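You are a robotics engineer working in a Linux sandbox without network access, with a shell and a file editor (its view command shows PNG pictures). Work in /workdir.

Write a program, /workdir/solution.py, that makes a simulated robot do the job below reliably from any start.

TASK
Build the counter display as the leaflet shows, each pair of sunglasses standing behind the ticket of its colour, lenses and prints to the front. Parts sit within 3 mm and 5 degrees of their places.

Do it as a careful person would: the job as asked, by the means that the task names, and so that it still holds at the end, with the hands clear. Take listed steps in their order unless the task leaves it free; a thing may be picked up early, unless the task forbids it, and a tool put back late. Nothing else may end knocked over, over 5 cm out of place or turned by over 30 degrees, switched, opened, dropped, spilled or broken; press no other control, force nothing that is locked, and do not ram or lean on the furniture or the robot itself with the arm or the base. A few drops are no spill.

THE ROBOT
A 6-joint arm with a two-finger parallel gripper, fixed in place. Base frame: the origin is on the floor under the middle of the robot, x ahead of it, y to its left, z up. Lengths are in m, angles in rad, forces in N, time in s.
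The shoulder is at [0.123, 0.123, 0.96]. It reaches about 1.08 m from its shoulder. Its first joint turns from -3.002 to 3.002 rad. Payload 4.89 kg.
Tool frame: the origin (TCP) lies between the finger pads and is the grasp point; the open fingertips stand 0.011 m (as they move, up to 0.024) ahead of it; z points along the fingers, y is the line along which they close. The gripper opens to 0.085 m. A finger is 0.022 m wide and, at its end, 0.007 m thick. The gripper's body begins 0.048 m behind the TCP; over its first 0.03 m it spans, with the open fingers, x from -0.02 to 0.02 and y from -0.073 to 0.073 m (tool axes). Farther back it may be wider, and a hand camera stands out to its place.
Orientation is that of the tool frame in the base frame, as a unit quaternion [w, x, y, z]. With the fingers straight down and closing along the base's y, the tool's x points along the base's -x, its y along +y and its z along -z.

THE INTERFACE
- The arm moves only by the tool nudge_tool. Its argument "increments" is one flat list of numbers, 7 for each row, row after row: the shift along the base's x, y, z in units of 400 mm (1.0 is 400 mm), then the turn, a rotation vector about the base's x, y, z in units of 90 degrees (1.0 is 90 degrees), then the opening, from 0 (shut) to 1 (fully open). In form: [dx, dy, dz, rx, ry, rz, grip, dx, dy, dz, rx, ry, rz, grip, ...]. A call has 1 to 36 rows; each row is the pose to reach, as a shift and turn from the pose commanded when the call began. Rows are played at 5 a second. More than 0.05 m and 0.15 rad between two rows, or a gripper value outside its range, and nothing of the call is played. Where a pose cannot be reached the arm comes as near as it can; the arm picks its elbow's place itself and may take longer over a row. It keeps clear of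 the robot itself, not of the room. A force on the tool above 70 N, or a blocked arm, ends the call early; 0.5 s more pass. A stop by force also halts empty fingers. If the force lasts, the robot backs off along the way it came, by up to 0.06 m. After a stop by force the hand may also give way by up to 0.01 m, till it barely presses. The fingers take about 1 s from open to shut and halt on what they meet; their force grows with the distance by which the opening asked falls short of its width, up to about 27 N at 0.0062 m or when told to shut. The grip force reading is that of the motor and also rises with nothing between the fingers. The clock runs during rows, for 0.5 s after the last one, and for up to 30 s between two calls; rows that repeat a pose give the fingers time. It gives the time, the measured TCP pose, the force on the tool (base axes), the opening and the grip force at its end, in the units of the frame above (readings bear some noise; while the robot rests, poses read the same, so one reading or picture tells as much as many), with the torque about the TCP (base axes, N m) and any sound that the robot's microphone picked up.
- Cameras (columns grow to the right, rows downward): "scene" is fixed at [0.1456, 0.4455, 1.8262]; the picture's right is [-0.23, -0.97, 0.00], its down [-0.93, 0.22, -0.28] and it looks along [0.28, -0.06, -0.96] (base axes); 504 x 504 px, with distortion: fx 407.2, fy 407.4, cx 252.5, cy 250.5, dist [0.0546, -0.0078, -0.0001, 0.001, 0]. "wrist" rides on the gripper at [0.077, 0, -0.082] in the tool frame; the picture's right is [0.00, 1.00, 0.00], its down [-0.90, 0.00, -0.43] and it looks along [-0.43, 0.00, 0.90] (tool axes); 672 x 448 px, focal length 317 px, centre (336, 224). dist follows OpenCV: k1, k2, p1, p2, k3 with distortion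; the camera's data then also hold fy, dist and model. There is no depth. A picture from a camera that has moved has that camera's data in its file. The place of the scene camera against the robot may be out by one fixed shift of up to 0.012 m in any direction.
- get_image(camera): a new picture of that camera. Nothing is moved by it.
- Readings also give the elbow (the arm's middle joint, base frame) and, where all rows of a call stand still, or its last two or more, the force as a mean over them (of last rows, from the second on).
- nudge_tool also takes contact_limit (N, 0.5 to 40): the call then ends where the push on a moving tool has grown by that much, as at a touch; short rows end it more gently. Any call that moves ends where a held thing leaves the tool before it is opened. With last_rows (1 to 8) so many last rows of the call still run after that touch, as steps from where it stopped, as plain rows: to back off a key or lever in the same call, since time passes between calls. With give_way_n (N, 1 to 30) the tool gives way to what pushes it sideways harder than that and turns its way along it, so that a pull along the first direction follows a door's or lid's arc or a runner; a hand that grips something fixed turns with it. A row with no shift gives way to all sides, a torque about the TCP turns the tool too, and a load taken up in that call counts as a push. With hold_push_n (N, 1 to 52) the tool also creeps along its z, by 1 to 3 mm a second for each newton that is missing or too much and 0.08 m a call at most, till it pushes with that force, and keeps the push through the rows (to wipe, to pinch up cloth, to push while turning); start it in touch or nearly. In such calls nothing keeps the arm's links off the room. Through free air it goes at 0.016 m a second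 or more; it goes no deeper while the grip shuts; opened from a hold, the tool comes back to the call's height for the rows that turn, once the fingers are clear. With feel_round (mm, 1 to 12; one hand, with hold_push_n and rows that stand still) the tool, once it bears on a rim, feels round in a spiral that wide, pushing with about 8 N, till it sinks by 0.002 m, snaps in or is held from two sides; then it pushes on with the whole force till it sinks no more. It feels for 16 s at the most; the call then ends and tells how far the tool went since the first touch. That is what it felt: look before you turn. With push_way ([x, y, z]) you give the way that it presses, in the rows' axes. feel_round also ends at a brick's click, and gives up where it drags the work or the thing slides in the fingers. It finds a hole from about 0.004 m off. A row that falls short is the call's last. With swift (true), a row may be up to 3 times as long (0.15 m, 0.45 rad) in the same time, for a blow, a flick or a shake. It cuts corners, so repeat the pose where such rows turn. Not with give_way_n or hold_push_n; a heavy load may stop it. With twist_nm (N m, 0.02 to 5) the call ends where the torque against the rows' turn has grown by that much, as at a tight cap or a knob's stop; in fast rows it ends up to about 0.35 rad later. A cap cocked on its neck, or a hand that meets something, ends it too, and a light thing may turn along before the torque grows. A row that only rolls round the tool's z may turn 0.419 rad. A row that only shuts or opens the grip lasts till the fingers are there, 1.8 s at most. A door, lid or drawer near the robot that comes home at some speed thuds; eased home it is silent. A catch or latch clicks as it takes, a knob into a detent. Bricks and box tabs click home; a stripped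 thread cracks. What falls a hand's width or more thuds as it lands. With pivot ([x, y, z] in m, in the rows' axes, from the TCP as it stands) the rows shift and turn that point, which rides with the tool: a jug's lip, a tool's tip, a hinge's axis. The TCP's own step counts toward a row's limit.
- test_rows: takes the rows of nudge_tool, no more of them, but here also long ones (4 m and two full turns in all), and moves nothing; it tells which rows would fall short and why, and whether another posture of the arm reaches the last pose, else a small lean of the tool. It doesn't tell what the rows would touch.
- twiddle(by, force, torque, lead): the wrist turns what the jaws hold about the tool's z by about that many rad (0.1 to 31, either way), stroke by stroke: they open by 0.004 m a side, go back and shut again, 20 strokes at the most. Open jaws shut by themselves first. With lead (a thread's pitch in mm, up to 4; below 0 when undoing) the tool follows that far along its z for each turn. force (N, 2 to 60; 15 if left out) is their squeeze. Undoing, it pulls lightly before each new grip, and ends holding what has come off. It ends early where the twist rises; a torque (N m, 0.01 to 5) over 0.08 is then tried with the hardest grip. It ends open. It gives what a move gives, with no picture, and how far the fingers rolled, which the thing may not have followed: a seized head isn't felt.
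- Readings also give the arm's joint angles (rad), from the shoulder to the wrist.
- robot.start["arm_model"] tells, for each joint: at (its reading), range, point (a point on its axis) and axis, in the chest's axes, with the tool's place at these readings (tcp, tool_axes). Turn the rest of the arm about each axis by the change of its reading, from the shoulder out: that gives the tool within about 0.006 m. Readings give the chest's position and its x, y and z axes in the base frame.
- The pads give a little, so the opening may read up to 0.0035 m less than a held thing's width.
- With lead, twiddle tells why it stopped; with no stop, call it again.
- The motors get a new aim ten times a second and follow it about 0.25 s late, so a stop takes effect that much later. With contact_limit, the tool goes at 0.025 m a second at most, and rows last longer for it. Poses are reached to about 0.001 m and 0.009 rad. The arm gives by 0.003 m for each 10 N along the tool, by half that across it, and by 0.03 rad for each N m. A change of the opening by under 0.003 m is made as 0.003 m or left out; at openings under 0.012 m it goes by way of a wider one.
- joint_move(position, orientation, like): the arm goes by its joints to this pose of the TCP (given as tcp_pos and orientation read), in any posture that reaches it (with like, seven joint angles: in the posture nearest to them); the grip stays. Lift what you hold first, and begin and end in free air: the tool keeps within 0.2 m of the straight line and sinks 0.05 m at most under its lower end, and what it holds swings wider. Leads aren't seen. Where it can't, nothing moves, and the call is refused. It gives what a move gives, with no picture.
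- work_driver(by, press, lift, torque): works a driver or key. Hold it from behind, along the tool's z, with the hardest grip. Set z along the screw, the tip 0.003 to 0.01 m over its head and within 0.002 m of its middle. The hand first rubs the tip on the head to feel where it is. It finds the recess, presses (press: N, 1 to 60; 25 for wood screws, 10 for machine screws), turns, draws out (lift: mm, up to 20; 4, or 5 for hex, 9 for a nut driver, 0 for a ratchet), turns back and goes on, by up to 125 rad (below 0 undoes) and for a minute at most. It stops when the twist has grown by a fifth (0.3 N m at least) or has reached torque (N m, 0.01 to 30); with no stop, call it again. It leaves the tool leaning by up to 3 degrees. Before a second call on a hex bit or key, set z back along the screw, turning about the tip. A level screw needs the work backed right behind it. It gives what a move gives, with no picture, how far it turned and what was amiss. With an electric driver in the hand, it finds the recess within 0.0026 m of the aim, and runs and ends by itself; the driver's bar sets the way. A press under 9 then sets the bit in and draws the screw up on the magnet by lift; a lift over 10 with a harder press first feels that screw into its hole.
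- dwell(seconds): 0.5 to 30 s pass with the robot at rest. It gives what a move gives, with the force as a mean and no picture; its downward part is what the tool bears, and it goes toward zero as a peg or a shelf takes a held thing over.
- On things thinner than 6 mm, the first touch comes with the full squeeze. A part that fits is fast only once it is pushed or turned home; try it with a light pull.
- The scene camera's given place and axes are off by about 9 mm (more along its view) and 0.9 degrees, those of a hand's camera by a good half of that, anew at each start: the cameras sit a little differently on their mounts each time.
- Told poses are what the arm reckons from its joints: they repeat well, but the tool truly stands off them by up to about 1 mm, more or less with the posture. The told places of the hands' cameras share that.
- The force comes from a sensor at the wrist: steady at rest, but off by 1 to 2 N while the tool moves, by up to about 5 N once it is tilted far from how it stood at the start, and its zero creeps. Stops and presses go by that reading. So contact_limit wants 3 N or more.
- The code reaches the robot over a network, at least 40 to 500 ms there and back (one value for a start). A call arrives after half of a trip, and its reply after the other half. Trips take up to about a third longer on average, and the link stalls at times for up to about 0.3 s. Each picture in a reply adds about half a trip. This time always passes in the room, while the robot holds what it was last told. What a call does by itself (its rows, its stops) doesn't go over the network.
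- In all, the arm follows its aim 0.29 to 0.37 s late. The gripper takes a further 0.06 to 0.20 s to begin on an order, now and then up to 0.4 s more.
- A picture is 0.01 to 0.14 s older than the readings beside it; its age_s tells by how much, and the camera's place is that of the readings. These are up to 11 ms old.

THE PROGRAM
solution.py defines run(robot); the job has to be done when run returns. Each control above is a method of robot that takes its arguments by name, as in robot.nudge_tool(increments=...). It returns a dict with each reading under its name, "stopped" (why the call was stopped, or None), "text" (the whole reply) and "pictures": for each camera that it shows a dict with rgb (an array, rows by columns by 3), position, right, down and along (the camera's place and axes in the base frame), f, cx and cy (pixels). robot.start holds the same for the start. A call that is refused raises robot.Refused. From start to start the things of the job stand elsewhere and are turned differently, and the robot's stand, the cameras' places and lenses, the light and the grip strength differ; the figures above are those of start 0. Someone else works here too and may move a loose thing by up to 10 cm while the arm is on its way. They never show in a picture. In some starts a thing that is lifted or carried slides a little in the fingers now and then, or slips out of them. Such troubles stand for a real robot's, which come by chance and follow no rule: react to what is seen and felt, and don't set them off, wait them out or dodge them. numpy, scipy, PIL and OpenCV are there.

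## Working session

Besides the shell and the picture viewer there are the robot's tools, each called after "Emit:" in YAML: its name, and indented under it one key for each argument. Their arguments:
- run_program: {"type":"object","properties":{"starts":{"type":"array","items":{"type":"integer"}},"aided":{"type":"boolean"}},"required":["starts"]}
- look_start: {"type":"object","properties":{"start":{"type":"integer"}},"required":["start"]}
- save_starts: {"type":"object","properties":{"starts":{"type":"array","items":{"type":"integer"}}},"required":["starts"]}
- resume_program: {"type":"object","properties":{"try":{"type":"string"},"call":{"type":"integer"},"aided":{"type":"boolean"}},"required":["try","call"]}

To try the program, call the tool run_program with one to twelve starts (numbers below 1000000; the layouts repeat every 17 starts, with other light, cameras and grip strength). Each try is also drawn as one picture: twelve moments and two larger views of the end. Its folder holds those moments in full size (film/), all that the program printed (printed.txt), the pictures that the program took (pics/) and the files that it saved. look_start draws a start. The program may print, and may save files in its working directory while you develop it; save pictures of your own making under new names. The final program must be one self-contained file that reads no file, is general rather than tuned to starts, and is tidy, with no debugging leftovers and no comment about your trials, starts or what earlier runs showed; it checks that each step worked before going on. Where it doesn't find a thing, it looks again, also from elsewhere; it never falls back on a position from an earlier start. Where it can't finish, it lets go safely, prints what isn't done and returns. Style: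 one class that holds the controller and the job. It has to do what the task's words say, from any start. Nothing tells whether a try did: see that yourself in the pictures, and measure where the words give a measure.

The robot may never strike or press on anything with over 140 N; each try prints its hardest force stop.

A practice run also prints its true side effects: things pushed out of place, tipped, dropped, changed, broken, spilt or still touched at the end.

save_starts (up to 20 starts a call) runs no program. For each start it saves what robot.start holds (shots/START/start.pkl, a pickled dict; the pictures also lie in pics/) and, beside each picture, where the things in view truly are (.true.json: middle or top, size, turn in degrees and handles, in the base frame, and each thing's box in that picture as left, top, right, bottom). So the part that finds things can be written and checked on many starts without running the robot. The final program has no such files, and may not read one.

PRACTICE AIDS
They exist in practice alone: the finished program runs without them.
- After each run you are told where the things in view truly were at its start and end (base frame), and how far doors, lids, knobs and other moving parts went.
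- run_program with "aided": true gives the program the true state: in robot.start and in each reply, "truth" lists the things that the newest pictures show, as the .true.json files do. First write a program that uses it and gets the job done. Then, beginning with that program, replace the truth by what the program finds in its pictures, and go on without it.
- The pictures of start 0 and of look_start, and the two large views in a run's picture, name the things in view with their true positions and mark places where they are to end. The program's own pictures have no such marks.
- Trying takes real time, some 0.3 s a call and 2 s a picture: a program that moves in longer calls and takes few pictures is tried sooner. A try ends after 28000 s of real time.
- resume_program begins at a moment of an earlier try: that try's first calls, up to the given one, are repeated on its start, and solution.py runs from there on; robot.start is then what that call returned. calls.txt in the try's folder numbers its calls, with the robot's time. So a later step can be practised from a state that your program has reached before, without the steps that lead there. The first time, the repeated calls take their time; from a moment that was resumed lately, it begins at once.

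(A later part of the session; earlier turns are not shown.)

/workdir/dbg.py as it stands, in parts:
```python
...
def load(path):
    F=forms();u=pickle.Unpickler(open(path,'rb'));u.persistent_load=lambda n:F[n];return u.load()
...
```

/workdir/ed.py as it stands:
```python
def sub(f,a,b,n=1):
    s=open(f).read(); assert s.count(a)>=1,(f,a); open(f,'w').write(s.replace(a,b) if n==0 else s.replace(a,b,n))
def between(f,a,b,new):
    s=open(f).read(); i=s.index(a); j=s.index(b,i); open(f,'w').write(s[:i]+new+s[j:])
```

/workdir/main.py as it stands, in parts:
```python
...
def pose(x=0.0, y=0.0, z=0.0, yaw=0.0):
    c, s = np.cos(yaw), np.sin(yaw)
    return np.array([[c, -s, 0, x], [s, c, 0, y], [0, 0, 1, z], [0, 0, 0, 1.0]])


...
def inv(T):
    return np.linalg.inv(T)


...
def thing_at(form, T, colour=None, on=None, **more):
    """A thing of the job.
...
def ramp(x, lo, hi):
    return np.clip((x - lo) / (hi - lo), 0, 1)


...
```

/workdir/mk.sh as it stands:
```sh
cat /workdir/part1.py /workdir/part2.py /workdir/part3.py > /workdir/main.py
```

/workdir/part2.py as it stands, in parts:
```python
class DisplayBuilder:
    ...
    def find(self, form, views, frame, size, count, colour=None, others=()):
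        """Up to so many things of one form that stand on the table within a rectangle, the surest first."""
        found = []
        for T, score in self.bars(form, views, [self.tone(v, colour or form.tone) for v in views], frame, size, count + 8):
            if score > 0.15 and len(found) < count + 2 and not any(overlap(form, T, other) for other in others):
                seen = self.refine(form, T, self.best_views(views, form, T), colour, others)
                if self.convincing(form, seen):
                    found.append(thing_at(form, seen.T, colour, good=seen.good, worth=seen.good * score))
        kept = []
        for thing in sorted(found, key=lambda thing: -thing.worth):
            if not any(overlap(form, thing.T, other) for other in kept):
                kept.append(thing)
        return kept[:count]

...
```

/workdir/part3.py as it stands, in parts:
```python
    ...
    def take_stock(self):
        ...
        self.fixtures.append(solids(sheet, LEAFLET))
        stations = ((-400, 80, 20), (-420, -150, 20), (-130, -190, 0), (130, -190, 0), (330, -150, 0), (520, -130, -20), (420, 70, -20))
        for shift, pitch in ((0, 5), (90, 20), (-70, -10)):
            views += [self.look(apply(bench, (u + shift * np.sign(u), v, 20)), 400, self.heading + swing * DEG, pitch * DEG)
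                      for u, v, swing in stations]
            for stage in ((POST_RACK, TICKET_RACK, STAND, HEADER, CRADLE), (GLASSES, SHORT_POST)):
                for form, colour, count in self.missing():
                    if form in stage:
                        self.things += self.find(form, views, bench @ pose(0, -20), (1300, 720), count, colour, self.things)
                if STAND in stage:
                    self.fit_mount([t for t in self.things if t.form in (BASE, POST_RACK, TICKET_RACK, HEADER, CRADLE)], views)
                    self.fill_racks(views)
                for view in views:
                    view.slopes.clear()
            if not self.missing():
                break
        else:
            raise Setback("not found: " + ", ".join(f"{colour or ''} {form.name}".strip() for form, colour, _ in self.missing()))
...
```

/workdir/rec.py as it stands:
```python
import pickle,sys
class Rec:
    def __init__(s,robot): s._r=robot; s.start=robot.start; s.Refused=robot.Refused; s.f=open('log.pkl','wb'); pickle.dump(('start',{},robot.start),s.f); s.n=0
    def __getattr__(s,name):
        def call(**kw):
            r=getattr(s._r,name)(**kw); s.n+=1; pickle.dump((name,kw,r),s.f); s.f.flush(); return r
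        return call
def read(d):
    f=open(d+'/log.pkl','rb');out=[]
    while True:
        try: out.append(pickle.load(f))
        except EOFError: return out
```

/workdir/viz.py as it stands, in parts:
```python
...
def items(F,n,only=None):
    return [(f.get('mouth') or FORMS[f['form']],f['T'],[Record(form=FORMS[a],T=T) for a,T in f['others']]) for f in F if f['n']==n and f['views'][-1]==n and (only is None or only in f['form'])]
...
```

```bash
cd /workdir && sed -n 400,730p part3.py
```

```text
    def approach_cost(self, T, gap, part, supports, lift, least=1.5):
        """What it costs to come down onto the tool pose T and rise from it; infinite with less than the least room."""
        ends = np.array([T, raised(T, lift)])
        if not self.reaches(ends).all():
            return np.inf
        way = self.within_reach([raised(T, dz) for dz in (0, 8, 20, 35, 50, 70, 90, 120)])
        room = self.clearance(way, gap, [t for t in self.things if t is not part and t not in supports]).min()
        if supports:
            room = min(room, gaps(*solids(T, hand_boxes(gap)), *obstacles(supports)).min() + 4)
        spare = self.posture(ends).spare.min()
        tips = apply(T, [(x, y, fingertip(gap)) for x in (-11, 11) for y in (-gap / 2, gap / 2)])
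        if room < least or tips[:, 2].min() < self.table - 0.5:
            return np.inf
        return 40 / max(room, 1.5) + 3 * max(1.5 - room, 0) + 0.1 * max(25 - spare, 0)

    def plan_grasp(self, part, seat, jaws=None, least=1.5):
        """The best grasp for taking a part from where it is to its seat, or None."""
        best = None
        goals = [self.base.T @ seat.at @ pose(yaw=2 * np.pi * k / part.form.turns) for k in range(part.form.turns)]
        lift = 30 + (part.sunk if part.on else 0)
        for cost, G, width in self.grasps(part.form):
            if best and cost + 1.4 > best.cost:
                break
            if not self.reaches(part.T @ G) or jaws is not None and G[:3, 1] @ jaws < 0.5:
                continue
            cost += 4 * sum(np.allclose(G, other) for other in part.failed)
            supports = [self.base] + [s.part for s in seat.on if s.form is CRADLE and s.part]
            placing, k = min((self.approach_cost(goal @ G, width + 7, part, supports, seat.depth + 8), k)
                             for k, goal in enumerate(goals))
            if best and cost + placing > best.cost or np.isinf(placing):
                continue
            for slack, toll in ((22, 0), (14, 1), (8, 3)):
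                total = cost + placing + toll + self.approach_cost(part.T @ G, width + slack, part, [part.on] if part.on else [], lift, least)
                if np.isfinite(total) and (best is None or total < best.cost):
                    best = Record(cost=total, G=G, width=width, opening=width + slack, lift=lift,
                                  turn=pose(yaw=2 * np.pi * k / part.form.turns))
        return best

    def fit_close(self, part, views):
        """Corrects a part's pose by a picture from just above it. A ticket is taken as upright in its rack's slot."""
        form, others = part.form, self.around(part)
        if part.on and part.on.form is TICKET_RACK:
            seen = self.fit(TICKET_RACK, self.on_table(part.on.T), views, (1.5, 1.5, 0, 0, 0, 0.01), self.around(part.on))
            self.shift(part.on, seen.T)
            found = self.convincing(TICKET_RACK, seen) and self.fit_seated(part, views).cover > 0.2
            seen.T = seen.T @ part.slot
        else:
            about = middle(form, part.T)
            length = 2 * extent(form, inv(about) @ part.T)[1, 0]
            step = min(2 / length, 0.1)
            sigma = (1.2, 1.2, 0.3, 0.004, 0.004, 0.02) if part.on else (2, 2, 0.3, 0, 0, 4 / length)
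            starts = [part.T]
            if form is not MIRROR:
                starts.append(self.search(form, part.T, views, (3, 3, 0, 0, 0, 2 * step), (0.6, 0.6, 1, 1, 1, step), others, about)[0])
            seen = max((self.weigh(part, self.fit(form, T, views, sigma, others, about), views) for T in starts), key=lambda t: t.worth)
            found = self.convincing(form, seen) and (seen.good > 0.6 or part.on or not stands(part.T))
        DBG("pregrasp", seen.good, seen.count, (inv(part.T) @ seen.T)[:3, 3], np.degrees(rotvec(inv(part.T) @ seen.T)))
        if not found:
            part.astray |= form is GLASSES
            raise Setback(f"the {form.name} is no longer where it was")
        part.T = seen.T

    def close_on(self, part, grasp):
        """Comes down round a part and shuts the fingers on it."""
        form = part.form
        DBG("grasp", grasp.cost, grasp.G[:3, 3], np.degrees(np.arccos(-grasp.G[2, 2])), grasp.opening)
        above = self.headroom(part, part.T @ grasp.G, grasp.opening) + 22
        self.travel(retreat(part.T @ grasp.G, above), grasp.opening)
        self.fit_close(part, [self.picture()])
        T = part.T @ grasp.G
        self.move(self.within_reach(retreat(T, above - 14)), 8.0)
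        if self.move(T, 4.0, contact_limit=8) or apart(self.tool, T) < 2:
            self.set_opening(0)
            DBG("gripped", self.gap, grasp.width, self.force, (inv(T) @ self.tool)[:3, 3])
            if max(grasp.width - 5, 0.6 * grasp.width - 1) < self.gap < grasp.width + 3:
                self.take_hold(part, grasp)
                return
            self.set_opening(grasp.opening)
        part.failed.append(grasp.G)
        self.move(self.within_reach(retreat(T, above)), 8.0)
        raise Setback(f"the fingers did not get hold of the {form.name}")

    def take_hold(self, part, grasp):
        """Notes how a part sits in the fingers that have just shut on it; they square it up between them."""
        miss = inv(self.tool) @ part.T @ grasp.G
        self.grip = twist(np.r_[miss[:3, 3], rotvec(miss)] * (1, 0, 1, 0, 1, 0)) @ inv(grasp.G)
        self.held, part.width = part, grasp.width
        view, others = self.picture(), self.around(part)
        if part.form is TICKET:
            part.T = self.search(TICKET, part.T, [view, self.in_colour(view, part.colour)], (2.1, 0.6, 0, 0, 0, 0), (0.3, 0.3, 1, 1, 1, 1),
                                 others, self.pads(), [(2, 0, 0, 0, 0, 0)])[0]
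        seen = self.fit(part.form, part.T, [view], (0.6, 0.5, 0.05, 0.003, 0.002, 0.003), others, self.pads())
        DBG("anchor", seen.good, seen.count, (inv(self.tool @ self.grip) @ seen.T)[:3, 3], np.degrees(seen.x[4]))
        if self.convincing(part.form, seen):
            self.grip = inv(self.tool) @ seen.T
        part.anchor = self.grip

    def pick(self, part, grasp):
        """Takes a part and lifts it clear."""
        self.close_on(part, grasp)
        self.move(shifted(self.tool, (part.T[:3, 2] if part.on else np.eye(3)[2]) * grasp.lift), 6.0)
        slide = self.fit_held(self.picture())
        if slide > 3 and not part.on and self.headroom(part, self.tool, part.width) < 7:
            raise Setback(f"the {part.form.name} has slid to the fingertips")
        if slide > 3 or part.form is MIRROR:
            self.move(self.highest(self.tool, 20), 6.0)

    def pads(self):
        """The frame between the pads that hold a part, with its z plumb down."""
        T = self.tool @ pose(z=fingertip(self.held.width) - 9)
        return T @ turn("y", np.arctan2(-T[2, 0], -T[2, 2]))

    @staticmethod
    def headroom(part, T, opening):
        """How far the tool has to rise from T for its fingertips to pass the part's top."""
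        return apply(part.T, part.form.P)[:, 2].max() - apply(T, [(x, 0, fingertip(opening)) for x in (-11, 11)])[:, 2].min()

    def fit_held(self, view, jolted=False):
        """Measures how the part sits in the fingers; tells how far it has gone.

        By its own weight it can only slide down and swing toward hanging straight; a jolt can move it any way.
        """
        part, form = self.held, self.held.form
        before, anchor, pads = self.tool @ self.grip, self.tool @ part.anchor, self.pads()
        step = 1 / np.linalg.norm(apply(inv(pads) @ anchor, form.P)[:, ::2], axis=1).max()
        weight = apply(inv(pads) @ anchor, form.boxes[0].mean(0))
        hanging = np.clip(-np.arctan2(weight[0], max(weight[2], 8)), -0.7, 0.7)
        jolted = jolted and form is not TICKET
        free = jolted or abs(hanging) > 0.1
        plain = self.in_colour(view, part.colour)
        probes = [(0, 0, 3, 0, 0, 0), (0, 0, 0, 0, 3 * step, 0)]

        def settle(T, loose):
            sigma = (0.3, 0.5, 0.1, 0.003, 0.001, 0.003) if form is MIRROR else (0.3 + 0.4 * loose, 0.5, 0.7, 0.003, 0.003 + 0.012 * loose, 0.003)
            seen = self.fit(form, T, [view], sigma, (), pads, False)
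            change = inv(pads) @ seen.T @ inv(anchor) @ pads
            seen.change = np.r_[change[:3, 3], rotvec(change)]
            seen.worth = self.support(form, seen.T, [plain], (), pads, probes) - 0.02 * abs(seen.change[0]) - 0.17 * abs(seen.change[4])
            return seen

        seen = settle(anchor, False)
        if jolted:
            shaken = settle(anchor, True)
            if shaken.good > seen.good + 0.03:
                seen, part.anchor = shaken, inv(self.tool) @ shaken.T
        if form is not MIRROR:
            slides = np.arange(3 - 6 * jolted, np.clip(self.headroom(part, self.tool, part.width), 4, 24), 6)
            swings = 0.15 * np.arange(round(min(hanging, 0) / 0.15) - jolted, round(max(hanging, 0) / 0.15) + jolted + 1)
            moved = max((settle(self.search(form, pads @ twist((0, 0, slide, 0, swing, 0)) @ inv(pads) @ anchor, [plain],
                                            (1 * free, 0, 3, 0, 0.075 * free, 0), (1, 1, 1, 1, 1.2 * step, 1), (), pads, probes)[0], free)
                         for slide in slides for swing in swings), key=lambda t: t.worth)
            lead = 0.025 if form is GLASSES or moved.good > seen.good + 0.15 else 0.08
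            slid = moved.worth > seen.worth + lead and self.convincing(form, moved)
            DBG("held", form.name, "J" * jolted, *[(t.worth, t.good, t.change[:3], np.degrees(t.change[4])) for t in (seen, moved)[:1 + (moved.worth > seen.worth + 0.03)]], "SLID" * int(slid))
            if slid:
                seen, part.anchor = moved, inv(self.tool) @ moved.T
        DBG.fit(self, form, seen, [view], ())
        if self.convincing(form, seen):
            self.grip = inv(self.tool) @ seen.T
        part.T = self.tool @ self.grip
        return np.linalg.norm(apply(part.T, form.P) - apply(before, form.P), axis=1).max()

    def fit_placed(self, part, views):
        """Fits a part that sits on the display, near its known pose."""
        form, others = part.form, self.around(part)
        flat = form in (CRADLE, HEADER, GLASSES)
        sigma = (0.7, 0.7, 0.3, 0.008, 0.002 if flat else 0.008, 0.015)
        near, far = (self.weigh(part, self.fit(form, self.search(form, part.T, views, (span, span, 0, 0, 0, 0.03 * flat), (step, step, 1, 1, 1, 0.01),
                                                                 others, None, [(2, 0, 0, 0, 0, 0), (0, 2, 0, 0, 0, 0)])[0], views, sigma, others), views)
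                     for span, step in ((1.5, 0.5), (6 * flat, 1)))
        return far if flat and far.worth > near.worth + 0.05 and far.good > near.good else near

    def fit_base(self, views):
        """Corrects the base's pose by what the views show of it and of the parts on it; tells whether it is there."""
        def support(fit):
            return sum(self.support(t.form, fit.T @ inv(self.base.T) @ t.T, views, self.around(t))
                       for t in self.things if self.base in (t, t.on))

        T, others, sigma = self.on_table(self.base.T), self.around(self.base), (1.5, 1.5, 0.5, 0, 0, 0.004)
        seen = self.fit(BASE, T, views, sigma, others)
        if seen.good < 0.65 and seen.count >= 150:
            T = self.search(BASE, T, views, (6, 6, 0, 0, 0, 0.02), (1.5, 1.5, 1, 1, 1, 0.01), others)[0]
            far = self.fit(BASE, T, views, sigma, others)
            seen = far if far.good > seen.good + 0.1 and support(far) > support(seen) else seen
        DBG("base", seen.good, seen.count, (inv(self.base.T) @ seen.T)[:3, 3], np.degrees(seen.x[5]))
        if seen.good > 0.55 and seen.count >= 80:
            self.shift(self.base, seen.T)
        return self.convincing(BASE, seen)

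    def measure_seat(self, seat, view):
        """The pose that a part takes in its seat, from what the picture shows of the base and of the parts beneath."""
        found = self.fit_base([view])
        goal = self.base.T @ seat.at
        offsets = []
        for below in (s for s in seat.on if s.form is not MIRROR):
            part = below.part
            seen = self.fit_placed(part, [view])
            DBG("carrier", part.form.name, seen.good, seen.count, (inv(self.base.T @ below.at) @ seen.T)[:3, 3], np.degrees(rotvec(inv(self.base.T @ below.at) @ seen.T)))
            if self.convincing(part.form, seen):
                part.T, found = seen.T, True
            elif found and seen.count > 150 and seen.good < 0.2:
                part.astray, below.part, below.trouble = True, None, f"the {part.form.name} is not in its seat"
                raise Setback(below.trouble)
            if part.form is CRADLE:
                share = 1 if seat.form is TICKET else 0.5
                measured = inv(goal) @ part.T @ inv(below.at) @ seat.at
                goal = goal @ pose(*share * measured[:3, 3], share * yaw_of(measured))
            else:
                top = (0, 0, part.form.size[2])
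                offsets.append(apply(part.T, top) - apply(self.base.T @ below.at, top))
        if offsets:
            goal = shifted(goal, np.mean(offsets, axis=0) * (1, 1, 0))
        return goal if found else None

    def insert(self, seat, goal, offsets):
        """Lowers the held part into its seat, trying beside the aim where it lands on the rim; tells whether it went in.

        A push would tip a cradle: sunglasses are only set down, and a ticket is left at its slot's mouth to sink in.
        Sunglasses are aimed a little to the back, which keeps their weight over the post.
        """
        form, depth, home = seat.form, seat.depth, goal @ inv(self.grip)
        floor, limit, done = {GLASSES: (2, 3, 3.3), MIRROR: (-6, 3, 30)}.get(form, (-6, 8, 0.35 * depth + 0.5))
        for offset in [(0, 0.3)] if form is GLASSES else offsets:
            aim = shifted(home, goal[:3, :2] @ offset)
            if not self.align(raised(aim, depth + 3), contact_limit=4):
                return False
            if form is TICKET:
                self.play([raised(aim, depth - 0.7)] * 3, contact_limit=3)
                DBG("insert", offset, self.tool[2, 3] - home[2, 3], self.force, (inv(goal) @ self.tool @ self.grip)[:3, 3])
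                return True
            heights = np.r_[np.arange(depth + 2, max(depth - 12, 8), -1.0), np.arange(depth - 12, 8, -4),
                            np.arange(floor, min(8, depth + 2), 1.0)[::-1], floor]
            self.play([raised(aim, h) for h in heights], contact_limit=limit)
            for _ in range(2):
                left = self.tool[2, 3] - home[2, 3]
                if form is GLASSES or not 2 < left < depth - 1:
                    break
                DBG("push on", left, (inv(goal) @ self.tool @ self.grip)[:2, 3])
                self.move(raised(self.tool, floor - left), 3.0 if form is MIRROR else 1.0, contact_limit=limit + 3)
            DBG("insert", offset, self.tool[2, 3] - home[2, 3], self.force, (inv(goal) @ self.tool @ self.grip)[:3, 3])
            if self.tool[2, 3] - home[2, 3] < done:
                return True
            self.move(raised(self.tool, max(depth + 4 - self.tool[2, 3] + home[2, 3], 3)), 4.0)
            if self.fit_held(self.picture(), True) > 1.5:
                break
        return False

    def hover(self, goal, height, extra=0.0):
        """The tool's pose that holds the part so high over a goal, and up to so much higher as the arm reaches."""
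        return self.within_reach(self.highest(raised(goal @ inv(self.grip), height), extra))

    def lower_onto(self, goal, depth=0.0):
        """Carries the held part over a resting pose and lowers it until it touches."""
        self.travel(self.hover(goal, depth + 8, 25))
        self.fit_held(self.picture())
        self.move(raised(goal @ inv(self.grip), -6), 2.0, contact_limit=4)
        DBG("rested", self.force, (inv(goal) @ self.tool @ self.grip)[:3, 3])

    def let_go(self, part, T):
        """Opens the fingers round a part that rests at T, and lifts them clear."""
        part.T, self.held = T, None
        if part.form is TICKET:
            self.set_opening(part.width + 3.5)
        self.set_opening(max(part.width + 7, 13))
        if abs(self.tool[2, 1]) > 0.3:
            self.move(retreat(self.tool, 45), 4.0)
        self.move(self.within_reach(raised(self.tool, self.headroom(part, self.tool, self.opening) + 18)), 8.0)

    def regrip(self, grasp):
        """Stands the held plate on the base, and takes a new hold on it with the fingers loosely round it."""
        part, rest = self.held, self.base.T @ REST @ grasp.rest
        self.lower_onto(rest)
        self.held = None
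        self.set_opening(part.width + 7)
        self.move(rest @ grasp.G, 4.0, contact_limit=8)
        self.set_opening(0)
        part.T = rest
        self.take_hold(part, grasp)
        self.move(raised(self.tool, 25), 6.0)
        self.fit_held(self.picture())

    def place(self, seat, grasp):
        """Carries the held part to its seat, puts it in and lets go."""
        part = self.held
        for offsets in AIMS:
            beside = self.base.T @ pose(0, -seat.aside) @ seat.at @ grasp.turn
            self.travel(self.hover(beside, seat.depth + 8, 20))
            self.fit_held(self.picture())
            jolted = not self.move(self.hover(beside, seat.depth + 8), 5.0, contact_limit=4)
            view = self.picture()
            if self.fit_held(view, jolted) > 3 or jolted:
                self.move(self.hover(beside, seat.depth + 8), 5.0, contact_limit=4)
                view = self.picture()
            goal = self.measure_seat(seat, view)
            if goal is None:
                self.sight(self.base)
                continue
            goal = goal @ grasp.turn
            if self.move(self.hover(goal, seat.depth + 8), 5.0, contact_limit=4) and self.insert(seat, goal, offsets):
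                break
            self.move(self.within_reach(raised(self.tool, 12)), 4.0)
            self.fit_held(self.picture(), True)
        else:
            part.failed.append(grasp.G)
            raise Setback(f"the {seat.form.name} did not go into its seat")
        part.on, part.slot, part.sunk, part.astray = self.base, seat.at, seat.depth, False
        self.let_go(part, goal @ inv(grasp.turn))

    def proper(self, seat):
        """The pose that a seat has on its cradle, or else on the base."""
        for below in seat.on:
            if below.form is CRADLE and below.part:
                return below.part.T @ inv(below.at) @ seat.at
        return self.base.T @ seat.at

    def in_place(self, seat, part):
        """Whether a part lies within the tolerance of its seat; sunglasses, which have play, are first held to a closer one."""
        ideal = self.proper(seat)
        miss = middle(seat.form, part.T)[:3, 3] - middle(seat.form, ideal)[:3, 3]
        limit = 2.4 if seat.form is GLASSES and len(part.failed) < 2 else 3.2
        return np.linalg.norm(miss[:2]) < limit and abs(miss[2]) < 3 and angle(ideal, part.T) < 5 * DEG

    def sits_right(self, seat, part, views):
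        """Measures a part in its seat; tells whether it is in place, or at least not seen to be out of it."""
        seen = free = self.fit_placed(part, views)
        if seen.count < 100:
            return True
        if part.colour or seen.good < 0.55 and part.form is not MIRROR:
            free = max((self.fit_free(part, raised(seen.T, h), views) for h in (0, min(seat.depth, 10) / 2)), key=lambda fit: fit.worth)
        show = lambda s, ideal=self.proper(seat): (s.good, s.worth, (inv(middle(part.form, ideal)) @ middle(part.form, s.T))[:3, 3], np.degrees(rotvec(inv(ideal) @ s.T)))
        DBG("placed", part.form.name, seen.count, show(seen), show(free))
```

```bash
cd /workdir && sed -n 730,1050p part3.py
```

```text
        DBG("placed", part.form.name, seen.count, show(seen), show(free))
        if free.worth + 0.25 * free.good > seen.worth + 0.25 * seen.good + 0.06:
            seen = free
        part.astray = not self.convincing(part.form, seen)
        if not part.astray:
            part.T = seen.T
        return not part.astray and self.in_place(seat, part)

    def check(self, seat, part):
        """Looks at a part in its seat from two sides, and marks the seat as filled if it is in place."""
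        views = [self.picture(), self.look(middle(part.form, part.T)[:3, 3], 170 + part.form.size[2] / 2, self.heading, 38 * DEG)]
        self.fit_base(views)
        for below in seat.on:
            if below.form is CRADLE:
                self.sits_right(below, below.part, views)
        if self.sits_right(seat, part, views):
            seat.part, part.astray = part, False
        return seat.part is part

    def put_away(self):
        """Sets the held part down where it came from, or failing that right below."""
        part = self.held
        goal = part.on.T @ part.slot if part.on else part.origin
        try:
            self.lower_onto(goal, part.sunk if part.on else 0)
            self.let_go(part, goal)
        except Setback:
            if self.held:
                self.set_down_here()

    def set_down_here(self):
        """Lowers the held part, well inside the table's edge, until it touches something, and lets go."""
        part, edge = self.held, self.bench.edge
        with contextlib.suppress(Setback):
            inside = (inv(edge) @ middle(part.form, self.tool @ self.grip))[1, 3]
            if inside < 70:
                self.move(shifted(self.tool, edge[:3, 1] * (70 - inside)), 8.0, contact_limit=8)
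            self.move(raised(self.tool, self.table - 5 - extent(part.form, self.tool @ self.grip)[0, 2]), 4.0, contact_limit=4)
            self.let_go(part, self.tool @ self.grip)
        self.held, part.astray = None, True

    def plan_turn(self, part, R, holds, spots, steepest):
        """The best hold and goal for turning a part to the attitude R and setting it down at one of the spots, or None.

        Where the hand would have to lean more than one of the steepest angles, the part is left to tip the rest of the way.
        """
        form, others, plans = part.form, obstacles([t for t in self.things if t is not part], self.fixtures[1:]), []
        options = [(hold, np.arccos(np.clip(-(R @ hold.G)[2, 2], -1, 1)), limit * DEG) for hold in holds for limit in steepest]
        options = [(hold.cost + 10 * max(lean - limit, 0), hold, max(lean - limit, 0)) for hold, lean, limit in options
                   if lean - limit < (65 * DEG if form is GLASSES else 0)]
        for cost, hold, short in sorted(options, key=lambda option: option[0])[:12]:
            axis = np.cross((R @ hold.G)[:3, 2], (0, 0, -1))
            U = twist(np.r_[0, 0, 0, axis * short / max(np.linalg.norm(axis), 1e-9)]) @ R
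            foot = form.P[np.argmin(form.P @ U[2, :3])]
            rest = resting(form, R)
            leaning = pose(*(apply(rest, foot) - apply(U, foot))[:2], -extent(form, U)[0, 2]) @ U
            usable = spots[self.reaches(spots @ leaning @ hold.G, 20)]
            goals = usable @ leaning
            room = np.minimum(*(gaps(*solids(usable @ T, form.boxes), *others).min(-1) for T in (leaning, rest))) - 20 * short
            tolls = (apart(goals, part.T) / 100 + angle(goals, part.T) + np.maximum(self.radius(goals) - 720, 0) / 30
                     + np.maximum(60 - room, 0) / 10)
            plans += [(cost + tolls[i] + self.approach_cost(goals[i] @ hold.G, hold.width + 7, part, [], 30), hold, goals[i])
                      for i in np.argsort(tolls)[:40] if room[i] > 10]
        return min((plan for plan in plans if np.isfinite(plan[0])), key=lambda plan: plan[0], default=None)

    def stand_up(self, part):
        """Sets a fallen part down upright, or else so that the next turn can do that, or else where there is more room.

        Sunglasses can be stood up only when they lie on their lenses.
        """
        holds = [Record(G=G, width=width, opening=width + slack, lift=30,
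                        cost=cost + toll + 4 * sum(np.allclose(G, other) for other in part.failed)
                        + self.approach_cost(part.T @ G, width + slack, part, [], 30, -6))
                 for cost, G, width in self.slant_grasps(part.form) if (part.T @ G)[2, 2] < -0.5 and abs((part.T @ G)[2, 1]) < 0.6
                 for slack, toll in ((18, 0), (9, 2))]
        grid = itertools.product(*(np.arange(a + 40, b, 40) for a, b in zip(self.bench.low, self.bench.high)), np.arange(8) * np.pi / 4)
        spots = np.array([self.bench.T @ pose(x, y, 0, yaw) for x, y, yaw in grid])
        spots = spots[(inv(self.bench.edge) @ spots)[:, 1, 3] > 40 + part.form.size.max() * 0.7]
        if part.form is not GLASSES:
            aims = [(R, spots, (60,)) for R in (np.eye(4), ON_SIDE, inv(ON_SIDE)) if R[2, 2] > 0.5 or R[2, :3] @ part.T[2, :3] < 0.7]
        elif part.T[2, 1] > 0.7:
            aims = [(np.eye(4), np.array([self.bench.edge @ pose(x, 24, 0, np.pi) for x in range(-550, 551, 25)]), (91,))]
        else:
            aims = [(ON_FACE, spots, (35, 62))]
        usable = [hold for hold in holds if np.isfinite(hold.cost)]
        plan = next(filter(None, (self.plan_turn(part, R, usable, *where) for R, *where in aims)), None)
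        if usable and not plan:
            wanted = min(holds, key=lambda hold: (aims[0][0] @ hold.G)[2, 2])
            hands = spots @ raised(resting(part.form, part.T), 10) @ wanted.G
            room = self.clearance(hands, wanted.opening, [t for t in self.things if t is not part])
            plan = self.plan_turn(part, part.T, usable, spots[self.reaches(hands, 40) & (room > 12) & (apart(spots, part.T) > 50)], (60,))
        if plan is None:
            return self.rake(part)
        cost, hold, goal = plan
        DBG("NOTE stand up", cost, goal[2, :3], (inv(self.bench.T) @ goal)[:2, 3], hold.G[:3, 2:].T)
        part.origin, part.on = part.T, None
        self.pick(part, hold)
        self.lower_onto(goal)
        self.let_go(part, goal)
        part.astray, part.sunk = True, 0

    def plan_draw(self, thing, wall, depth, opening, distance):
        """The tool's poses that hook the fingertips so deep behind a wall's top edge and draw it along its y, or None."""
        for tilt, flip in itertools.product((10, 20, 30, 40, 50, -5, -20), (1, -1)):
            hook = pose(0, -depth * max(np.tan(tilt * DEG), 0) - 4, -depth, flip * 90 * DEG)
            T = wall @ hook @ turn("y", flip * tilt * DEG) @ DOWN @ pose(11 * flip, 0, -fingertip(opening))
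            way = np.array([raised(T, 35), raised(T, 15)] + [shifted(T, wall[:3, 1] * d) for d in np.linspace(0, distance + 4, 8)])
            others = [t for t in self.things if t is not thing]
            if self.reaches(way, 3).all() and self.clearance(way, opening, others).min() > 3:
                return Record(way=way, opening=opening, shift=wall[:3, 1] * distance)
        return None

    def draw(self, thing, plan, pace=4.0, force=25):
        """Draws a thing along with the fingertips."""
        DBG("draw", plan.shift, np.degrees(np.arccos(-plan.way[0, 2, 2])))
        self.travel(plan.way[0], plan.opening)
        seen = self.fit(thing.form, thing.T, [self.picture()], (2, 2, 0.3, 0, 0, 0.02), self.around(thing), middle(thing.form, thing.T))
        if not self.convincing(thing.form, seen):
            raise Setback(f"the {thing.form.name} is no longer where it was")
        way = seen.T @ inv(thing.T) @ plan.way
        self.move(way[2], 3.0, contact_limit=5)
        self.move(way[-1], pace, contact_limit=force)
        DBG("drawn", self.force, (inv(way[-1]) @ self.tool)[:3, 3])
        self.move(shifted(self.tool, -4 * plan.shift / np.linalg.norm(plan.shift)), pace)
        self.move(self.within_reach(raised(self.tool, 45)), 8.0)
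        self.shift(thing, shifted(seen.T, plan.shift))

    def set_upright(self, seat):
        """Pushes a cradle that has tipped forward back by its front, with a finger on each side of its ticket."""
        cradle = seat.part
        plan = self.plan_draw(cradle, pose(*apply(cradle.T, (0, -25.5, 22)), yaw_of(self.base.T)), 6, 60.0, 3.5)
        if plan:
            self.draw(cradle, plan, 1.0, 3)
            for other in self.seats:
                if other.part and seat in (other, *other.on):
                    other.part.T = self.base.T @ other.at

    def room_after(self, part, way):
        """The room that a part has once it is drawn that far over the table; none where it cannot get there."""
        swept = np.array([shifted(part.T, s * way) for s in np.linspace(0, 1, 20)])
        room = gaps(*solids(swept, part.form.boxes), *obstacles([t for t in self.things if t is not part], self.fixtures[2:])).min(-1)
        end = (inv(self.bench.T) @ middle(part.form, swept[-1]))[:2, 3]
        free = room.min() > min(room[0] - 1, 5) and (end > self.bench.low + 25).all() and (end < self.bench.high).all()
        return room[-1] if free else -np.inf

    def rake(self, part):
        """Draws a fallen part to where it lies nearer and has more room."""
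        def trouble(way):
            return (max(self.radius(shifted(frame, way)) - 820, 0) / 10 + max(50 - self.room_after(part, way), 0) / 5
                    + np.linalg.norm(way) / 100)

        frame = middle(part.form, part.T)
        sides = [frame @ pose(yaw=k * np.pi / 2) for k in range(4)]
        for side, distance in sorted(itertools.product(sides, range(30, 151, 20)), key=lambda o: trouble(o[0][:3, 1] * o[1]))[:8]:
            low, high = extent(part.form, inv(side) @ part.T)
            plan = self.plan_draw(part, side @ pose(0, low[1], high[2]), min(high[2] - low[2] - 0.5, 0.75 * (high[2] - low[2]) + 1),
                                  np.clip(0.5 * (high[0] - low[0]) - 8, 2, 70), distance)
            if plan and np.isfinite(trouble(plan.shift)):
                part.astray = True
                return self.draw(part, plan)
        raise Setback(f"no way was found to stand the {part.form.name} up")

    def bring_base_within_reach(self):
        """Draws the base nearer, by less than 5 cm, where the arm cannot lift a part over its seat."""
        origin = self.base.T
        for _ in range(3):
            spare = min(self.posture(np.array([raised(self.base.T @ seat.at @ G, seat.depth + 8) for cost, G, _ in
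                                               self.grasps(seat.form) if cost < 4])).spare.max() for seat in self.seats[:4])
            distance = min(14 - 1.1 * spare, 46 - apart(origin, self.base.T))
            DBG("spare", spare)
            if spare > 8 or distance < 3:
                return
            facing = self.base.T[:2, 1] @ (self.arm.root[:2] - self.base.T[:2, 3]) > 0
            plan = self.plan_draw(self.base, self.base.T @ pose(yaw=0 if facing else np.pi) @ pose(0, -95, 22), 12, 60.0, distance)
            if plan:
                self.draw(self.base, plan)
                self.sight(self.base)

    def free_cradle(self, part, seat):
        """Draws a cradle by its recess to where it can be grasped."""
        start = part.T
        for distance, side in itertools.product(range(20, 201, 20), range(4)):
            wall = start @ pose(0, 6, 22, side * 90 * DEG) @ pose(0, 78 if side % 2 else 16.5)
            if np.isinf(self.room_after(part, wall[:3, 1] * (distance + 10))):
                continue
            plan = self.plan_draw(part, wall, 4.5, 6.0 if side % 2 else 60.0, distance + 8)
            part.T = shifted(start, wall[:3, 1] * distance)
            grasp = plan and self.plan_grasp(part, seat)
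            part.T = start
            if grasp:
                self.draw(part, plan)
                return self.sight(part)
        raise Setback("the cradle cannot be drawn to where it can be grasped")

    def choose_part(self, seat):
        """The part for a seat, such that the parts left over suit the seats left over."""
        parts = [t for t in self.things if t.form is seat.form and t.colour == seat.colour and all(s.part is not t for s in self.seats)]
        seats = [seat] + [s for s in self.seats if s.form is seat.form and s.colour == seat.colour and not s.part and s is not seat]
        if not parts:
            raise Setback(f"the {seat.form.name} is lost")
        if len(parts) == 1 or seat.form is not CRADLE or any(t.astray or t.on for t in parts):
            return min(parts, key=lambda t: (not t.astray and t.on is not self.base, self.radius(t.T)))
        costs = [[getattr(self.plan_grasp(part, s), "cost", 100 + 50 * (s is seat)) for part in parts] for s in seats]
        DBG("NOTE costs", np.array(costs))
        return parts[linear_sum_assignment(costs)[1][0]]

    def fill(self, seat):
        """Brings a part of the right kind to a seat."""
        part = self.choose_part(seat)
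        DBG("=====", seat.form.name, seat.colour, seat.at[:3, 3])
        DBG.state(self)
        if not part.astray and part.on is not self.base:
            self.sight(part)
        if part.astray:
            self.recover(part, seat)
        if part.on is self.base:
            if self.in_place(seat, part) and self.check(seat, part):
                return
            if part.astray:
                raise Setback(f"the {part.form.name} was not made out in its seat")
        if part.form.lettering and part.on is not self.base:
            self.read_front(part)
        if not stands(part.T):
            return self.stand_up(part)
        if part.on and part.on.form is TICKET_RACK:
            part.T = part.on.T @ part.slot
        grasp = self.plan_grasp(part, seat)
        if grasp is None and part.form is CRADLE:
            self.free_cradle(part, seat)
            grasp = self.plan_grasp(part, seat)
        if grasp is None and part.form is not MIRROR:
            grasp = self.plan_grasp(part, seat, least=-5)
        part.origin = part.T
        if grasp is None and part.form is MIRROR:
            first = self.plan_grasp(part, Record(at=REST, on=[], depth=0))
            if first:
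                self.pick(part, first)
                part.T = self.base.T @ REST @ first.turn
                grasp = self.plan_grasp(part, seat, first.G[:3, 1])
                grasp.rest = first.turn
                self.regrip(grasp)
        elif grasp:
            self.pick(part, grasp)
        if grasp is None:
            raise Setback(f"no grasp was found for the {part.form.name}")
        self.place(seat, grasp)
        if not self.check(seat, part):
            DBG("NOTE askew")
            part.failed.append(grasp.G)
            raise Setback(f"the {part.form.name} does not sit right")

    def inspect(self):
        """Looks the display over from three sides; tells whether it was in order.

        It empties the seats whose parts are out of place and carry nothing, and sets tipped cradles upright.
        """
        views = [self.look(apply(self.base.T, (0, -35, 80)), 300, self.heading + swing * DEG, pitch * DEG)
                 for swing, pitch in ((-40, 45), (0, 5), (40, 45))]
        self.fit_base(views)
        filled = [seat for seat in self.seats if seat.part]
        for seat in filled:
            seat.trouble = None if self.sits_right(seat, seat.part, views) else f"the {seat.form.name} does not sit right"
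            if seat.trouble: DBG("NOTE final", seat.form.name, seat.colour, seat.at[:2, 3])
        wrong = [seat for seat in filled if seat.trouble and not any(seat in other.on for other in filled)]
        tipped = [seat for seat in filled if seat.form is CRADLE and rotvec(inv(self.base.T) @ seat.part.T)[0] > 1.8 * DEG]
        for seat in tipped:
            with contextlib.suppress(Setback):
                self.set_upright(seat)
        for seat in wrong:
            seat.part = None
        return not wrong and not tipped

    def fill_seats(self, last_step):
        """Fills the empty seats up to that step in their order, each once its carriers are in place; tries anew after a setback."""
        while True:
            waiting = [seat for seat in self.seats if seat.step <= last_step and not seat.part and seat.tries < 8
                       and all(below.part for below in seat.on)]
            if not waiting:
                return
            seat = waiting[0]
            seat.tries += 1
            try:
                self.fill(seat)
                seat.trouble = None
            except Setback as setback:
                DBG("SETBACK", setback)
                seat.trouble = str(setback)
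                if self.held:
                    self.put_away()

    def build(self):
        """Does the job, and prints what is left undone."""
        try:
            if not self.seats:
                self.take_stock()
                DBG.state(self)
            if not self.seats[0].part:
                self.bring_base_within_reach()
            for last_step in (7, 8):
                for _ in range(3):
                    self.fill_seats(last_step)
                    DBG.state(self)
                    if self.inspect():
                        break
                self.fill_seats(last_step)
        except Setback as setback:
            print(f"Stopped: {setback}.")
            if self.held:
                self.set_down_here()
        for seat in self.seats:
            if seat.trouble:
                print(f"Not done: step {seat.step}, {seat.colour + ' ' if seat.colour else ''}{seat.form.name}: {seat.trouble}.")


def run(robot):
    DisplayBuilder(robot).build()
```

```bash
cd /workdir && cat r2a.txt r2b.txt; cat > an.py <<'EOF'
import pickle,glob,numpy as np,collections
D={int(f[3:-4]):pickle.load(open(f,'rb')) for f in glob.glob('st/*.pkl')}
print(sorted(D))
forms=collections.OrderedDict()
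for n in sorted(D):
    for e in D[n]: forms.setdefault(e['form'],[]).append((n,e))
for f,L in forms.items():
    k=[(n,e) for n,e in L if e['kept']]; r=[(n,e) for n,e in L if not e['near']]
    print('==',f,len(k),'good min/5%/med',np.percentile([e['good'] for n,e in k],[0,5,50]).round(2),'score',np.percentile([e['score'] for n,e in k],[0,5,50]).round(2))
    for n,e in sorted(k,key=lambda t:t[1]['good']*t[1]['score'])[:5]: print('   kept',n,e['colour'],round(float(e['good']),2),round(float(e['score']),2),e['count'],e['uv'].round())
    for n,e in sorted(r,key=lambda t:-t[1]['good']*t[1]['score'])[:6]: print('   rej ',n,e['colour'],round(float(e['good']),2),round(float(e['score']),2),e['count'],e['uv'].round())
EOF
python3 an.py
```

```text
[23, 34, 35, 36, 37, 38, 39, 40, 41, 42, 45, 51, 52, 53, 54, 55, 56, 57, 58, 59, 60, 61, 62, 63, 64, 65, 66, 67, 68, 69, 70, 72, 73, 74, 75, 76, 77, 78, 79, 80, 81, 82, 83, 84, 85, 86, 87, 88]
== post rack 48 good min/5%/med [0.63 0.71 0.83] score [0.62 0.67 0.75]
   kept 41 None 0.63 0.75 1050 [486. -31.]
   kept 40 None 0.68 0.71 1004 [457. -39.]
   kept 61 None 0.79 0.62 977 [ 404. -152.]
   kept 74 None 0.72 0.74 982 [459. -17.]
   kept 67 None 0.75 0.71 946 [424.  27.]
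   rej  56 None 0.54 0.43 466 [ 629. -112.]
   rej  39 None 0.41 0.45 534 [627.  -1.]
   rej  73 None 0.4 0.44 517 [627. -12.]
   rej  84 None 0.38 0.46 510 [629. -18.]
   rej  82 None 0.37 0.45 933 [-448. -151.]
   rej  83 None 0.35 0.47 781 [-472.  -15.]
== ticket rack 48 good min/5%/med [0.64 0.68 0.88] score [0.55 0.57 0.61]
   kept 64 None 0.64 0.61 818 [  -8. -239.]
   kept 84 None 0.68 0.59 818 [ -15. -219.]
   kept 77 None 0.66 0.62 807 [  24. -242.]
   kept 36 None 0.69 0.61 819 [ -36. -242.]
   kept 73 None 0.74 0.58 713 [ -52. -224.]
   rej  82 None 0.3 0.61 371 [631. -40.]
   rej  55 None 0.45 0.33 702 [-472.   -3.]
   rej  72 None 0.43 0.34 729 [-471.   -4.]
   rej  34 None 0.42 0.35 722 [-409.  -70.]
   rej  77 None 0.37 0.39 723 [-417. -132.]
   rej  38 None 0.44 0.32 722 [-473.   -3.]
== mirror stand 48 good min/5%/med [0.63 0.71 0.9 ] score [0.72 0.75 0.81]
   kept 60 None 0.69 0.72 657 [-426. -150.]
   kept 84 None 0.63 0.83 599 [-476.   10.]
   kept 41 None 0.67 0.81 740 [-458.  114.]
   kept 51 None 0.76 0.76 655 [-417.  -35.]
   kept 61 None 0.75 0.78 585 [-464.  -26.]
   rej  53 None 0.65 0.63 220 [ 626. -167.]
   rej  87 None 0.7 0.58 205 [ 633. -138.]
   rej  84 None 0.65 0.61 242 [630. -88.]
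   rej  70 None 0.64 0.61 217 [ 625. -168.]
   rej  36 None 0.67 0.57 206 [ 633. -139.]
   rej  39 None 0.64 0.6 275 [631. -71.]
== header 48 good min/5%/med [0.7  0.73 0.89] score [0.54 0.55 0.69]
   kept 67 None 0.73 0.61 1131 [ -87. -149.]
   kept 59 None 0.89 0.54 988 [  -5. -161.]
   kept 62 None 0.89 0.54 1082 [ -20. -166.]
   kept 75 None 0.7 0.69 1074 [ 106. -120.]
   kept 37 None 0.7 0.7 1124 [ -68. -130.]
   rej  81 None 0.57 0.25 415 [-540. -214.]
   rej  66 None 0.54 0.26 549 [-545. -115.]
   rej  73 None 0.35 0.41 1065 [ 81. 254.]
   rej  88 None 0.55 0.25 624 [-545.  -72.]
   rej  79 None 0.5 0.28 883 [-526.   -6.]
   rej  45 None 0.5 0.27 890 [-526.   -5.]
== cradle 192 good min/5%/med [0.51 0.6  0.75] score [0.66 0.77 0.81]
   kept 84 None 0.51 0.79 2410 [-322.  -18.]
   kept 84 None 0.56 0.78 2657 [-365. -209.]
   kept 79 None 0.55 0.81 2491 [-283.  -10.]
   kept 64 None 0.56 0.81 2545 [-311.  -34.]
   kept 75 None 0.58 0.79 2549 [-317. -174.]
   rej  42 None 0.39 0.46 1793 [275. 263.]
   rej  85 None 0.41 0.36 2174 [248. 256.]
   rej  68 None 0.37 0.38 1790 [198. 338.]
   rej  76 None 0.27 0.51 2150 [286. 254.]
   rej  63 None 0.41 0.33 2578 [-31. 190.]
   rej  88 None 0.28 0.46 1704 [-194.  294.]
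== mirror 49 good min/5%/med [0.49 0.57 0.67] score [0.36 0.39 0.45]
   kept 77 None 0.49 0.36 397 [0. 0.]
   kept 64 None 0.58 0.37 541 [0. 0.]
   kept 51 None 0.55 0.4 606 [0. 0.]
   kept 36 None 0.57 0.41 720 [0. 0.]
   kept 65 None 0.61 0.39 560 [0. 0.]
== sunglasses 192 good min/5%/med [0.53 0.61 0.7 ] score [0.42 0.44 0.51]
   kept 64 blue 0.56 0.46 1854 [288. -40.]
   kept 83 pink 0.53 0.5 1940 [ 324. -181.]
   kept 83 blue 0.6 0.44 1861 [267. -59.]
   kept 51 blue 0.62 0.44 2028 [333. -44.]
   kept 84 green 0.61 0.45 1918 [ 302. -124.]
   rej  85 green 0.23 0.52 517 [-601.  345.]
   rej  60 green 0.28 0.41 502 [-618.  317.]
   rej  73 green 0.18 0.47 743 [-596.  281.]
   rej  85 green 0.16 0.49 613 [-641.  282.]
   rej  66 green 0.17 0.46 463 [-636.  349.]
   rej  85 green 0.18 0.41 1009 [-543.  289.]
== short post 96 good min/5%/med [0.56 0.61 0.76] score [0.5  0.65 0.77]
   kept 66 None 0.74 0.5 711 [ 185. -111.]
   kept 37 None 0.62 0.63 498 [373. 210.]
   kept 77 None 0.63 0.65 396 [462. 135.]
   kept 67 None 0.61 0.71 566 [364. 161.]
   kept 84 None 0.6 0.73 529 [364. 162.]
   rej  61 None 0.63 0.66 259 [ 634. -161.]
   rej  53 None 0.58 0.69 250 [ 637. -204.]
   rej  61 None 0.6 0.63 248 [640. -61.]
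   rej  67 None 0.67 0.55 220 [650.  -4.]
   rej  84 None 0.64 0.54 220 [649.  -3.]
   rej  70 None 0.62 0.56 250 [ 638. -204.]
```

```bash
cd /workdir && cat >> an.py <<'EOF'
print()
for f,L in forms.items():
    k=np.array([e['uv'] for n,e in L if e['kept']]); print(f,k.min(0).round(),k.max(0).round(), 'count',min(e['count'] for n,e in L if e['kept']))
def w(e): return e['good']*e['score']*e['count']/(e['count']+300)*(1-0.5*np.clip((abs(e['uv'][0])-520)/100,0,1))
for f in forms:
    m=[]
    for n in D:
        for c in set(e['colour'] for e in D[n] if e['form']==f):
            k=[w(e) for e in D[n] if e['form']==f and e['colour']==c and e['kept']]; r=[(w(e),tuple(e['uv'].round()),e['good']) for e in D[n] if e['form']==f and e['colour']==c and not e['near']]
            if k and r: m.append((round(float(max(r)[0]/min(k)),2),n,max(r)[1:]))
    print(f,sorted(m)[::-1][:4])
EOF
python3 an.py | tail -17 | cut -c1-400
```

```text
post rack [ 388. -170.] [504.  27.] count 875
ticket rack [-117. -243.] [  68. -187.] count 698
mirror stand [-479. -166.] [-414.  114.] count 531
header [ -94. -171.] [ 106. -112.] count 865
cradle [-412. -232.] [-222.  261.] count 1991
mirror [0. 0.] [0. 0.] count 180
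sunglasses [ 190. -270.] [367. 164.] count 1515
short post [ 120. -215.] [570. 210.] count 211
post rack [(0.3, 40, ((np.float64(-480.0), np.float64(-119.0)), np.float64(0.34977578475336324))), (0.27, 83, ((np.float64(-472.0), np.float64(-15.0)), np.float64(0.353393085787452))), (0.27, 82, ((np.float64(-448.0), np.float64(-151.0)), np.float64(0.37191854233654875))), (0.27, 65, ((np.float64(-447.0), np.float64(-151.0)), np.float64(0.35614973262032085)))]
ticket rack [(0.34, 77, ((np.float64(-417.0), np.float64(-132.0)), np.float64(0.3665283540802213))), (0.29, 73, ((np.float64(-466.0), np.float64(109.0)), np.float64(0.3617539585870889))), (0.28, 55, ((np.float64(-472.0), np.float64(-3.0)), np.float64(0.44871794871794873))), (0.28, 38, ((np.float64(-473.0), np.float64(-3.0)), np.float64(0.44321329639889195)))]
mirror stand [(0.25, 84, ((np.float64(630.0), np.float64(-88.0)), np.float64(0.6487603305785123))), (0.19, 73, ((np.float64(630.0), np.float64(-71.0)), np.float64(0.6066176470588235))), (0.19, 67, ((np.float64(631.0), np.float64(-87.0)), np.float64(0.6025641025641025))), (0.18, 61, ((np.float64(621.0), np.float64(-144.0)), np.float64(0.5686274509803921)))]
header [(0.26, 73, ((np.float64(81.0), np.float64(254.0)), np.float64(0.3455399061032864))), (0.26, 45, ((np.float64(-526.0), np.float64(-5.0)), np.float64(0.5022471910112359))), (0.25, 79, ((np.float64(-526.0), np.float64(-6.0)), np.float64(0.5005662514156285))), (0.24, 39, ((np.float64(77.0), np.float64(254.0)), np.float64(0.31888246628131023)))]
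cradle [(0.34, 42, ((np.float64(275.0), np.float64(263.0)), np.float64(0.38650306748466257))), (0.26, 85, ((np.float64(248.0), np.float64(256.0)), np.float64(0.4080036798528059))), (0.25, 76, ((np.float64(286.0), np.float64(254.0)), np.float64(0.2711627906976744))), (0.25, 61, ((np.float64(-74.0), np.float64(203.0)), np.float64(0.3972767320784942)))]
mirror []
sunglasses [(0.18, 76, ((np.float64(-527.0), np.float64(288.0)), np.float64(0.13212221304706853))), (0.14, 77, ((np.float64(-529.0), np.float64(-260.0)), np.float64(0.12863705972434916))), (0.14, 51, ((np.float64(-530.0), np.float64(285.0)), np.float64(0.11647972389991372))), (0.14, 42, ((np.float64(-539.0), np.float64(268.0)), np.float64(0.14240755310778913)))]
short post [(0.41, 52, ((np.float64(642.0), np.float64(-112.0)), np.float64(0.39763779527559057))), (0.37, 86, ((np.float64(-181.0), np.float64(356.0)), np.float64(0.2777777777777778))), (0.36, 85, ((np.float64(-514.0), np.float64(344.0)), np.float64(0.42214532871972316))), (0.33, 68, ((np.float64(152.0), np.float64(349.0)), np.float64(0.36423841059602646)))]
```

```bash
cd /workdir && cat >> an.py <<'EOF'
print()
for f,L in forms.items():
    k=sorted((round(float(w(e)),3),n,e['uv'].round().tolist(),e['count']) for n,e in L if e['kept'])[:3]
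    r=sorted((round(float(w(e)),3),n,e['uv'].round().tolist()) for n,e in L if not e['near'] and e['good']>0.45)[::-1][:3]
    print(f,k,r)
EOF
python3 an.py | tail -8 | cut -c1-400
```

```text
post rack [(0.37, 41, [486.0, -31.0], 1050), (0.372, 40, [457.0, -39.0], 1004), (0.374, 61, [404.0, -152.0], 977)] [(0.071, 56, [629.0, -112.0])]
ticket rack [(0.287, 64, [-8.0, -239.0], 818), (0.293, 84, [-15.0, -219.0], 818), (0.3, 77, [24.0, -242.0], 807)] []
mirror stand [(0.341, 60, [-426.0, -150.0], 657), (0.351, 84, [-476.0, 10.0], 599), (0.383, 41, [-458.0, 114.0], 740)] [(0.092, 39, [631.0, -71.0]), (0.091, 56, [631.0, -72.0]), (0.089, 84, [630.0, -88.0])]
header [(0.351, 67, [-87.0, -149.0], 1131), (0.371, 59, [-5.0, -161.0], 988), (0.378, 60, [60.0, -171.0], 1008)] [(0.1, 79, [-526.0, -6.0]), (0.1, 45, [-526.0, -5.0]), (0.086, 42, [-526.0, 204.0])]
cradle [(0.359, 84, [-322.0, -18.0], 2410), (0.391, 84, [-365.0, -209.0], 2657), (0.394, 79, [-283.0, -10.0], 2491)] []
mirror [(0.099, 77, [0.0, 0.0], 397), (0.128, 69, [0.0, 0.0], 303), (0.133, 35, [0.0, 0.0], 309)] []
sunglasses [(0.22, 64, [288.0, -40.0], 1854), (0.227, 83, [267.0, -59.0], 1861), (0.227, 83, [324.0, -181.0], 1940)] []
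short post [(0.161, 52, [570.0, -137.0], 222), (0.175, 86, [562.0, -162.0], 236), (0.197, 35, [569.0, -136.0], 211)] [(0.097, 61, [634.0, -161.0]), (0.091, 53, [637.0, -204.0]), (0.086, 61, [640.0, -61.0])]
```

```bash
cd /workdir && cat > e.py <<'EOF'
from ed import *
sub('part2.py','''                    found.append(thing_at(form, seen.T, colour, good=seen.good, worth=seen.good * score))
''','''                    remote = ramp(abs((inv(frame) @ T)[0, 3]), 520, 620)
                    worth = seen.good * score * seen.count / (seen.count + 300) * (1 - remote / 2)
                    found.append(thing_at(form, seen.T, colour, good=seen.good, worth=worth))
''')
sub('part2.py','''        """Up to so many things of one form that stand on the table within a rectangle, the surest first."""
''','''        """Up to so many things of one form that stand on the table within a rectangle, the surest first.

        What stands far to the side counts less, as it may belong to the next workplace.
        """
''')
sub('part3.py','''                        self.things += self.find(form, views, bench @ pose(0, -20), (1300, 720), count, colour, self.things)
''','''                        found = self.find(form, views, bench @ pose(0, -20), (1300, 720), count, colour, self.things)
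                        self.things += [thing for thing in found if thing.worth > 0.12]
''')
EOF
python3 e.py && sh mk.sh && cat wrapper.py && echo "dict(state='039_start86/state445',seats=[16])" > resume.txt && ls runs/039_start86 | head -50 && sed -n 440,452p runs/039_start86/calls.txt | cut -c1-150
```

```text
import sys,os; sys.path.insert(0,'/workdir')
import main,dbg,stage
from main import *
from rec import Rec
def run(robot):
    robot=Rec(robot); dbg.DBG.start(robot)
    job=eval(open('/workdir/resume.txt').read()) if os.path.exists('/workdir/resume.txt') else {}
    if isinstance(job,list):
        here=np.array(robot.start['tcp_pos'])*1000
        job=min(job,key=lambda j:np.linalg.norm(dbg.load('/workdir/runs/'+j['state']+'.pkl')['tool'][:3,3]-here))
    if 'state' in job:
        c=main.DisplayBuilder.__new__(main.DisplayBuilder)
        vars(c).update(dbg.load('/workdir/runs/'+job['state']+'.pkl'));c.robot=robot
        for t in c.things: vars(t).setdefault('origin',t.T)
        vars(c.arm).setdefault('fold',np.array([-2.62,3.094]))
        for s in c.seats: vars(s).update(tries=0,trouble=None if s.part else 'not reached')
        if not hasattr(c.bench,'edge'):
            top=raised(c.bench.T,c.table-c.bench.T[2,3]);c.bench.T=top;c.bench.edge=top@pose(0,c.bench.low[1]-20+job['edge'][0],0,job['edge'][1]*DEG);c.fixtures[0]=solids(c.bench.edge,EDGE.boxes)
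        if len(c.fixtures)==2:
            (A,a),leaf=c.fixtures;c.fixtures=[(A[:1],a[:1]),(A[1:],a[1:]),leaf]
        c.take_reading(robot.dwell(seconds=0.5))
    else: c=main.DisplayBuilder(robot)
    if 'drop' in job: stage.install(c,robot,job['drop'],job.get('seed',0)+int(abs(c.arm.root[2]*1000+c.tool[0,3]*100))%1000)
    if 'seats' in job:
        if not c.seats: c.take_stock();DBG.state(c)
        for i in job['seats']:
            seat=c.seats[i]
            for _ in range(8):
                if seat.part: break
                try: c.fill(seat)
                except Setback as s:
                    DBG('SETBACK',s)
                    if c.held: c.put_away()
        DBG.state(c)
    else: c.build()
calls.txt
dbg.txt
film
film.png
fits.pkl
log.pkl
pics
printed.txt
solution.py
state.pkl
state111.pkl
state139.pkl
state163.pkl
state185.pkl
state209.pkl
state233.pkl
state258.pkl
state281.pkl
state305.pkl
state335.pkl
state35.pkl
state360.pkl
state385.pkl
state412.pkl
state43.pkl
state439.pkl
state445.pkl
state449.pkl
state475.pkl
state499.pkl
state525.pkl
state549.pkl
state555.pkl
state65.pkl
state87.pkl
440 972.0 s nudge_tool
441 972.2 s get_image
442 975.3 s nudge_tool
443 975.6 s get_image
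444 978.7 s nudge_tool
445 978.9 s get_image
446 986.1 s nudge_tool
447 986.5 s get_image
448 989.5 s nudge_tool
449 989.8 s get_image
450 992.2 s nudge_tool
451 992.5 s get_image
452 995.6 s nudge_tool
```

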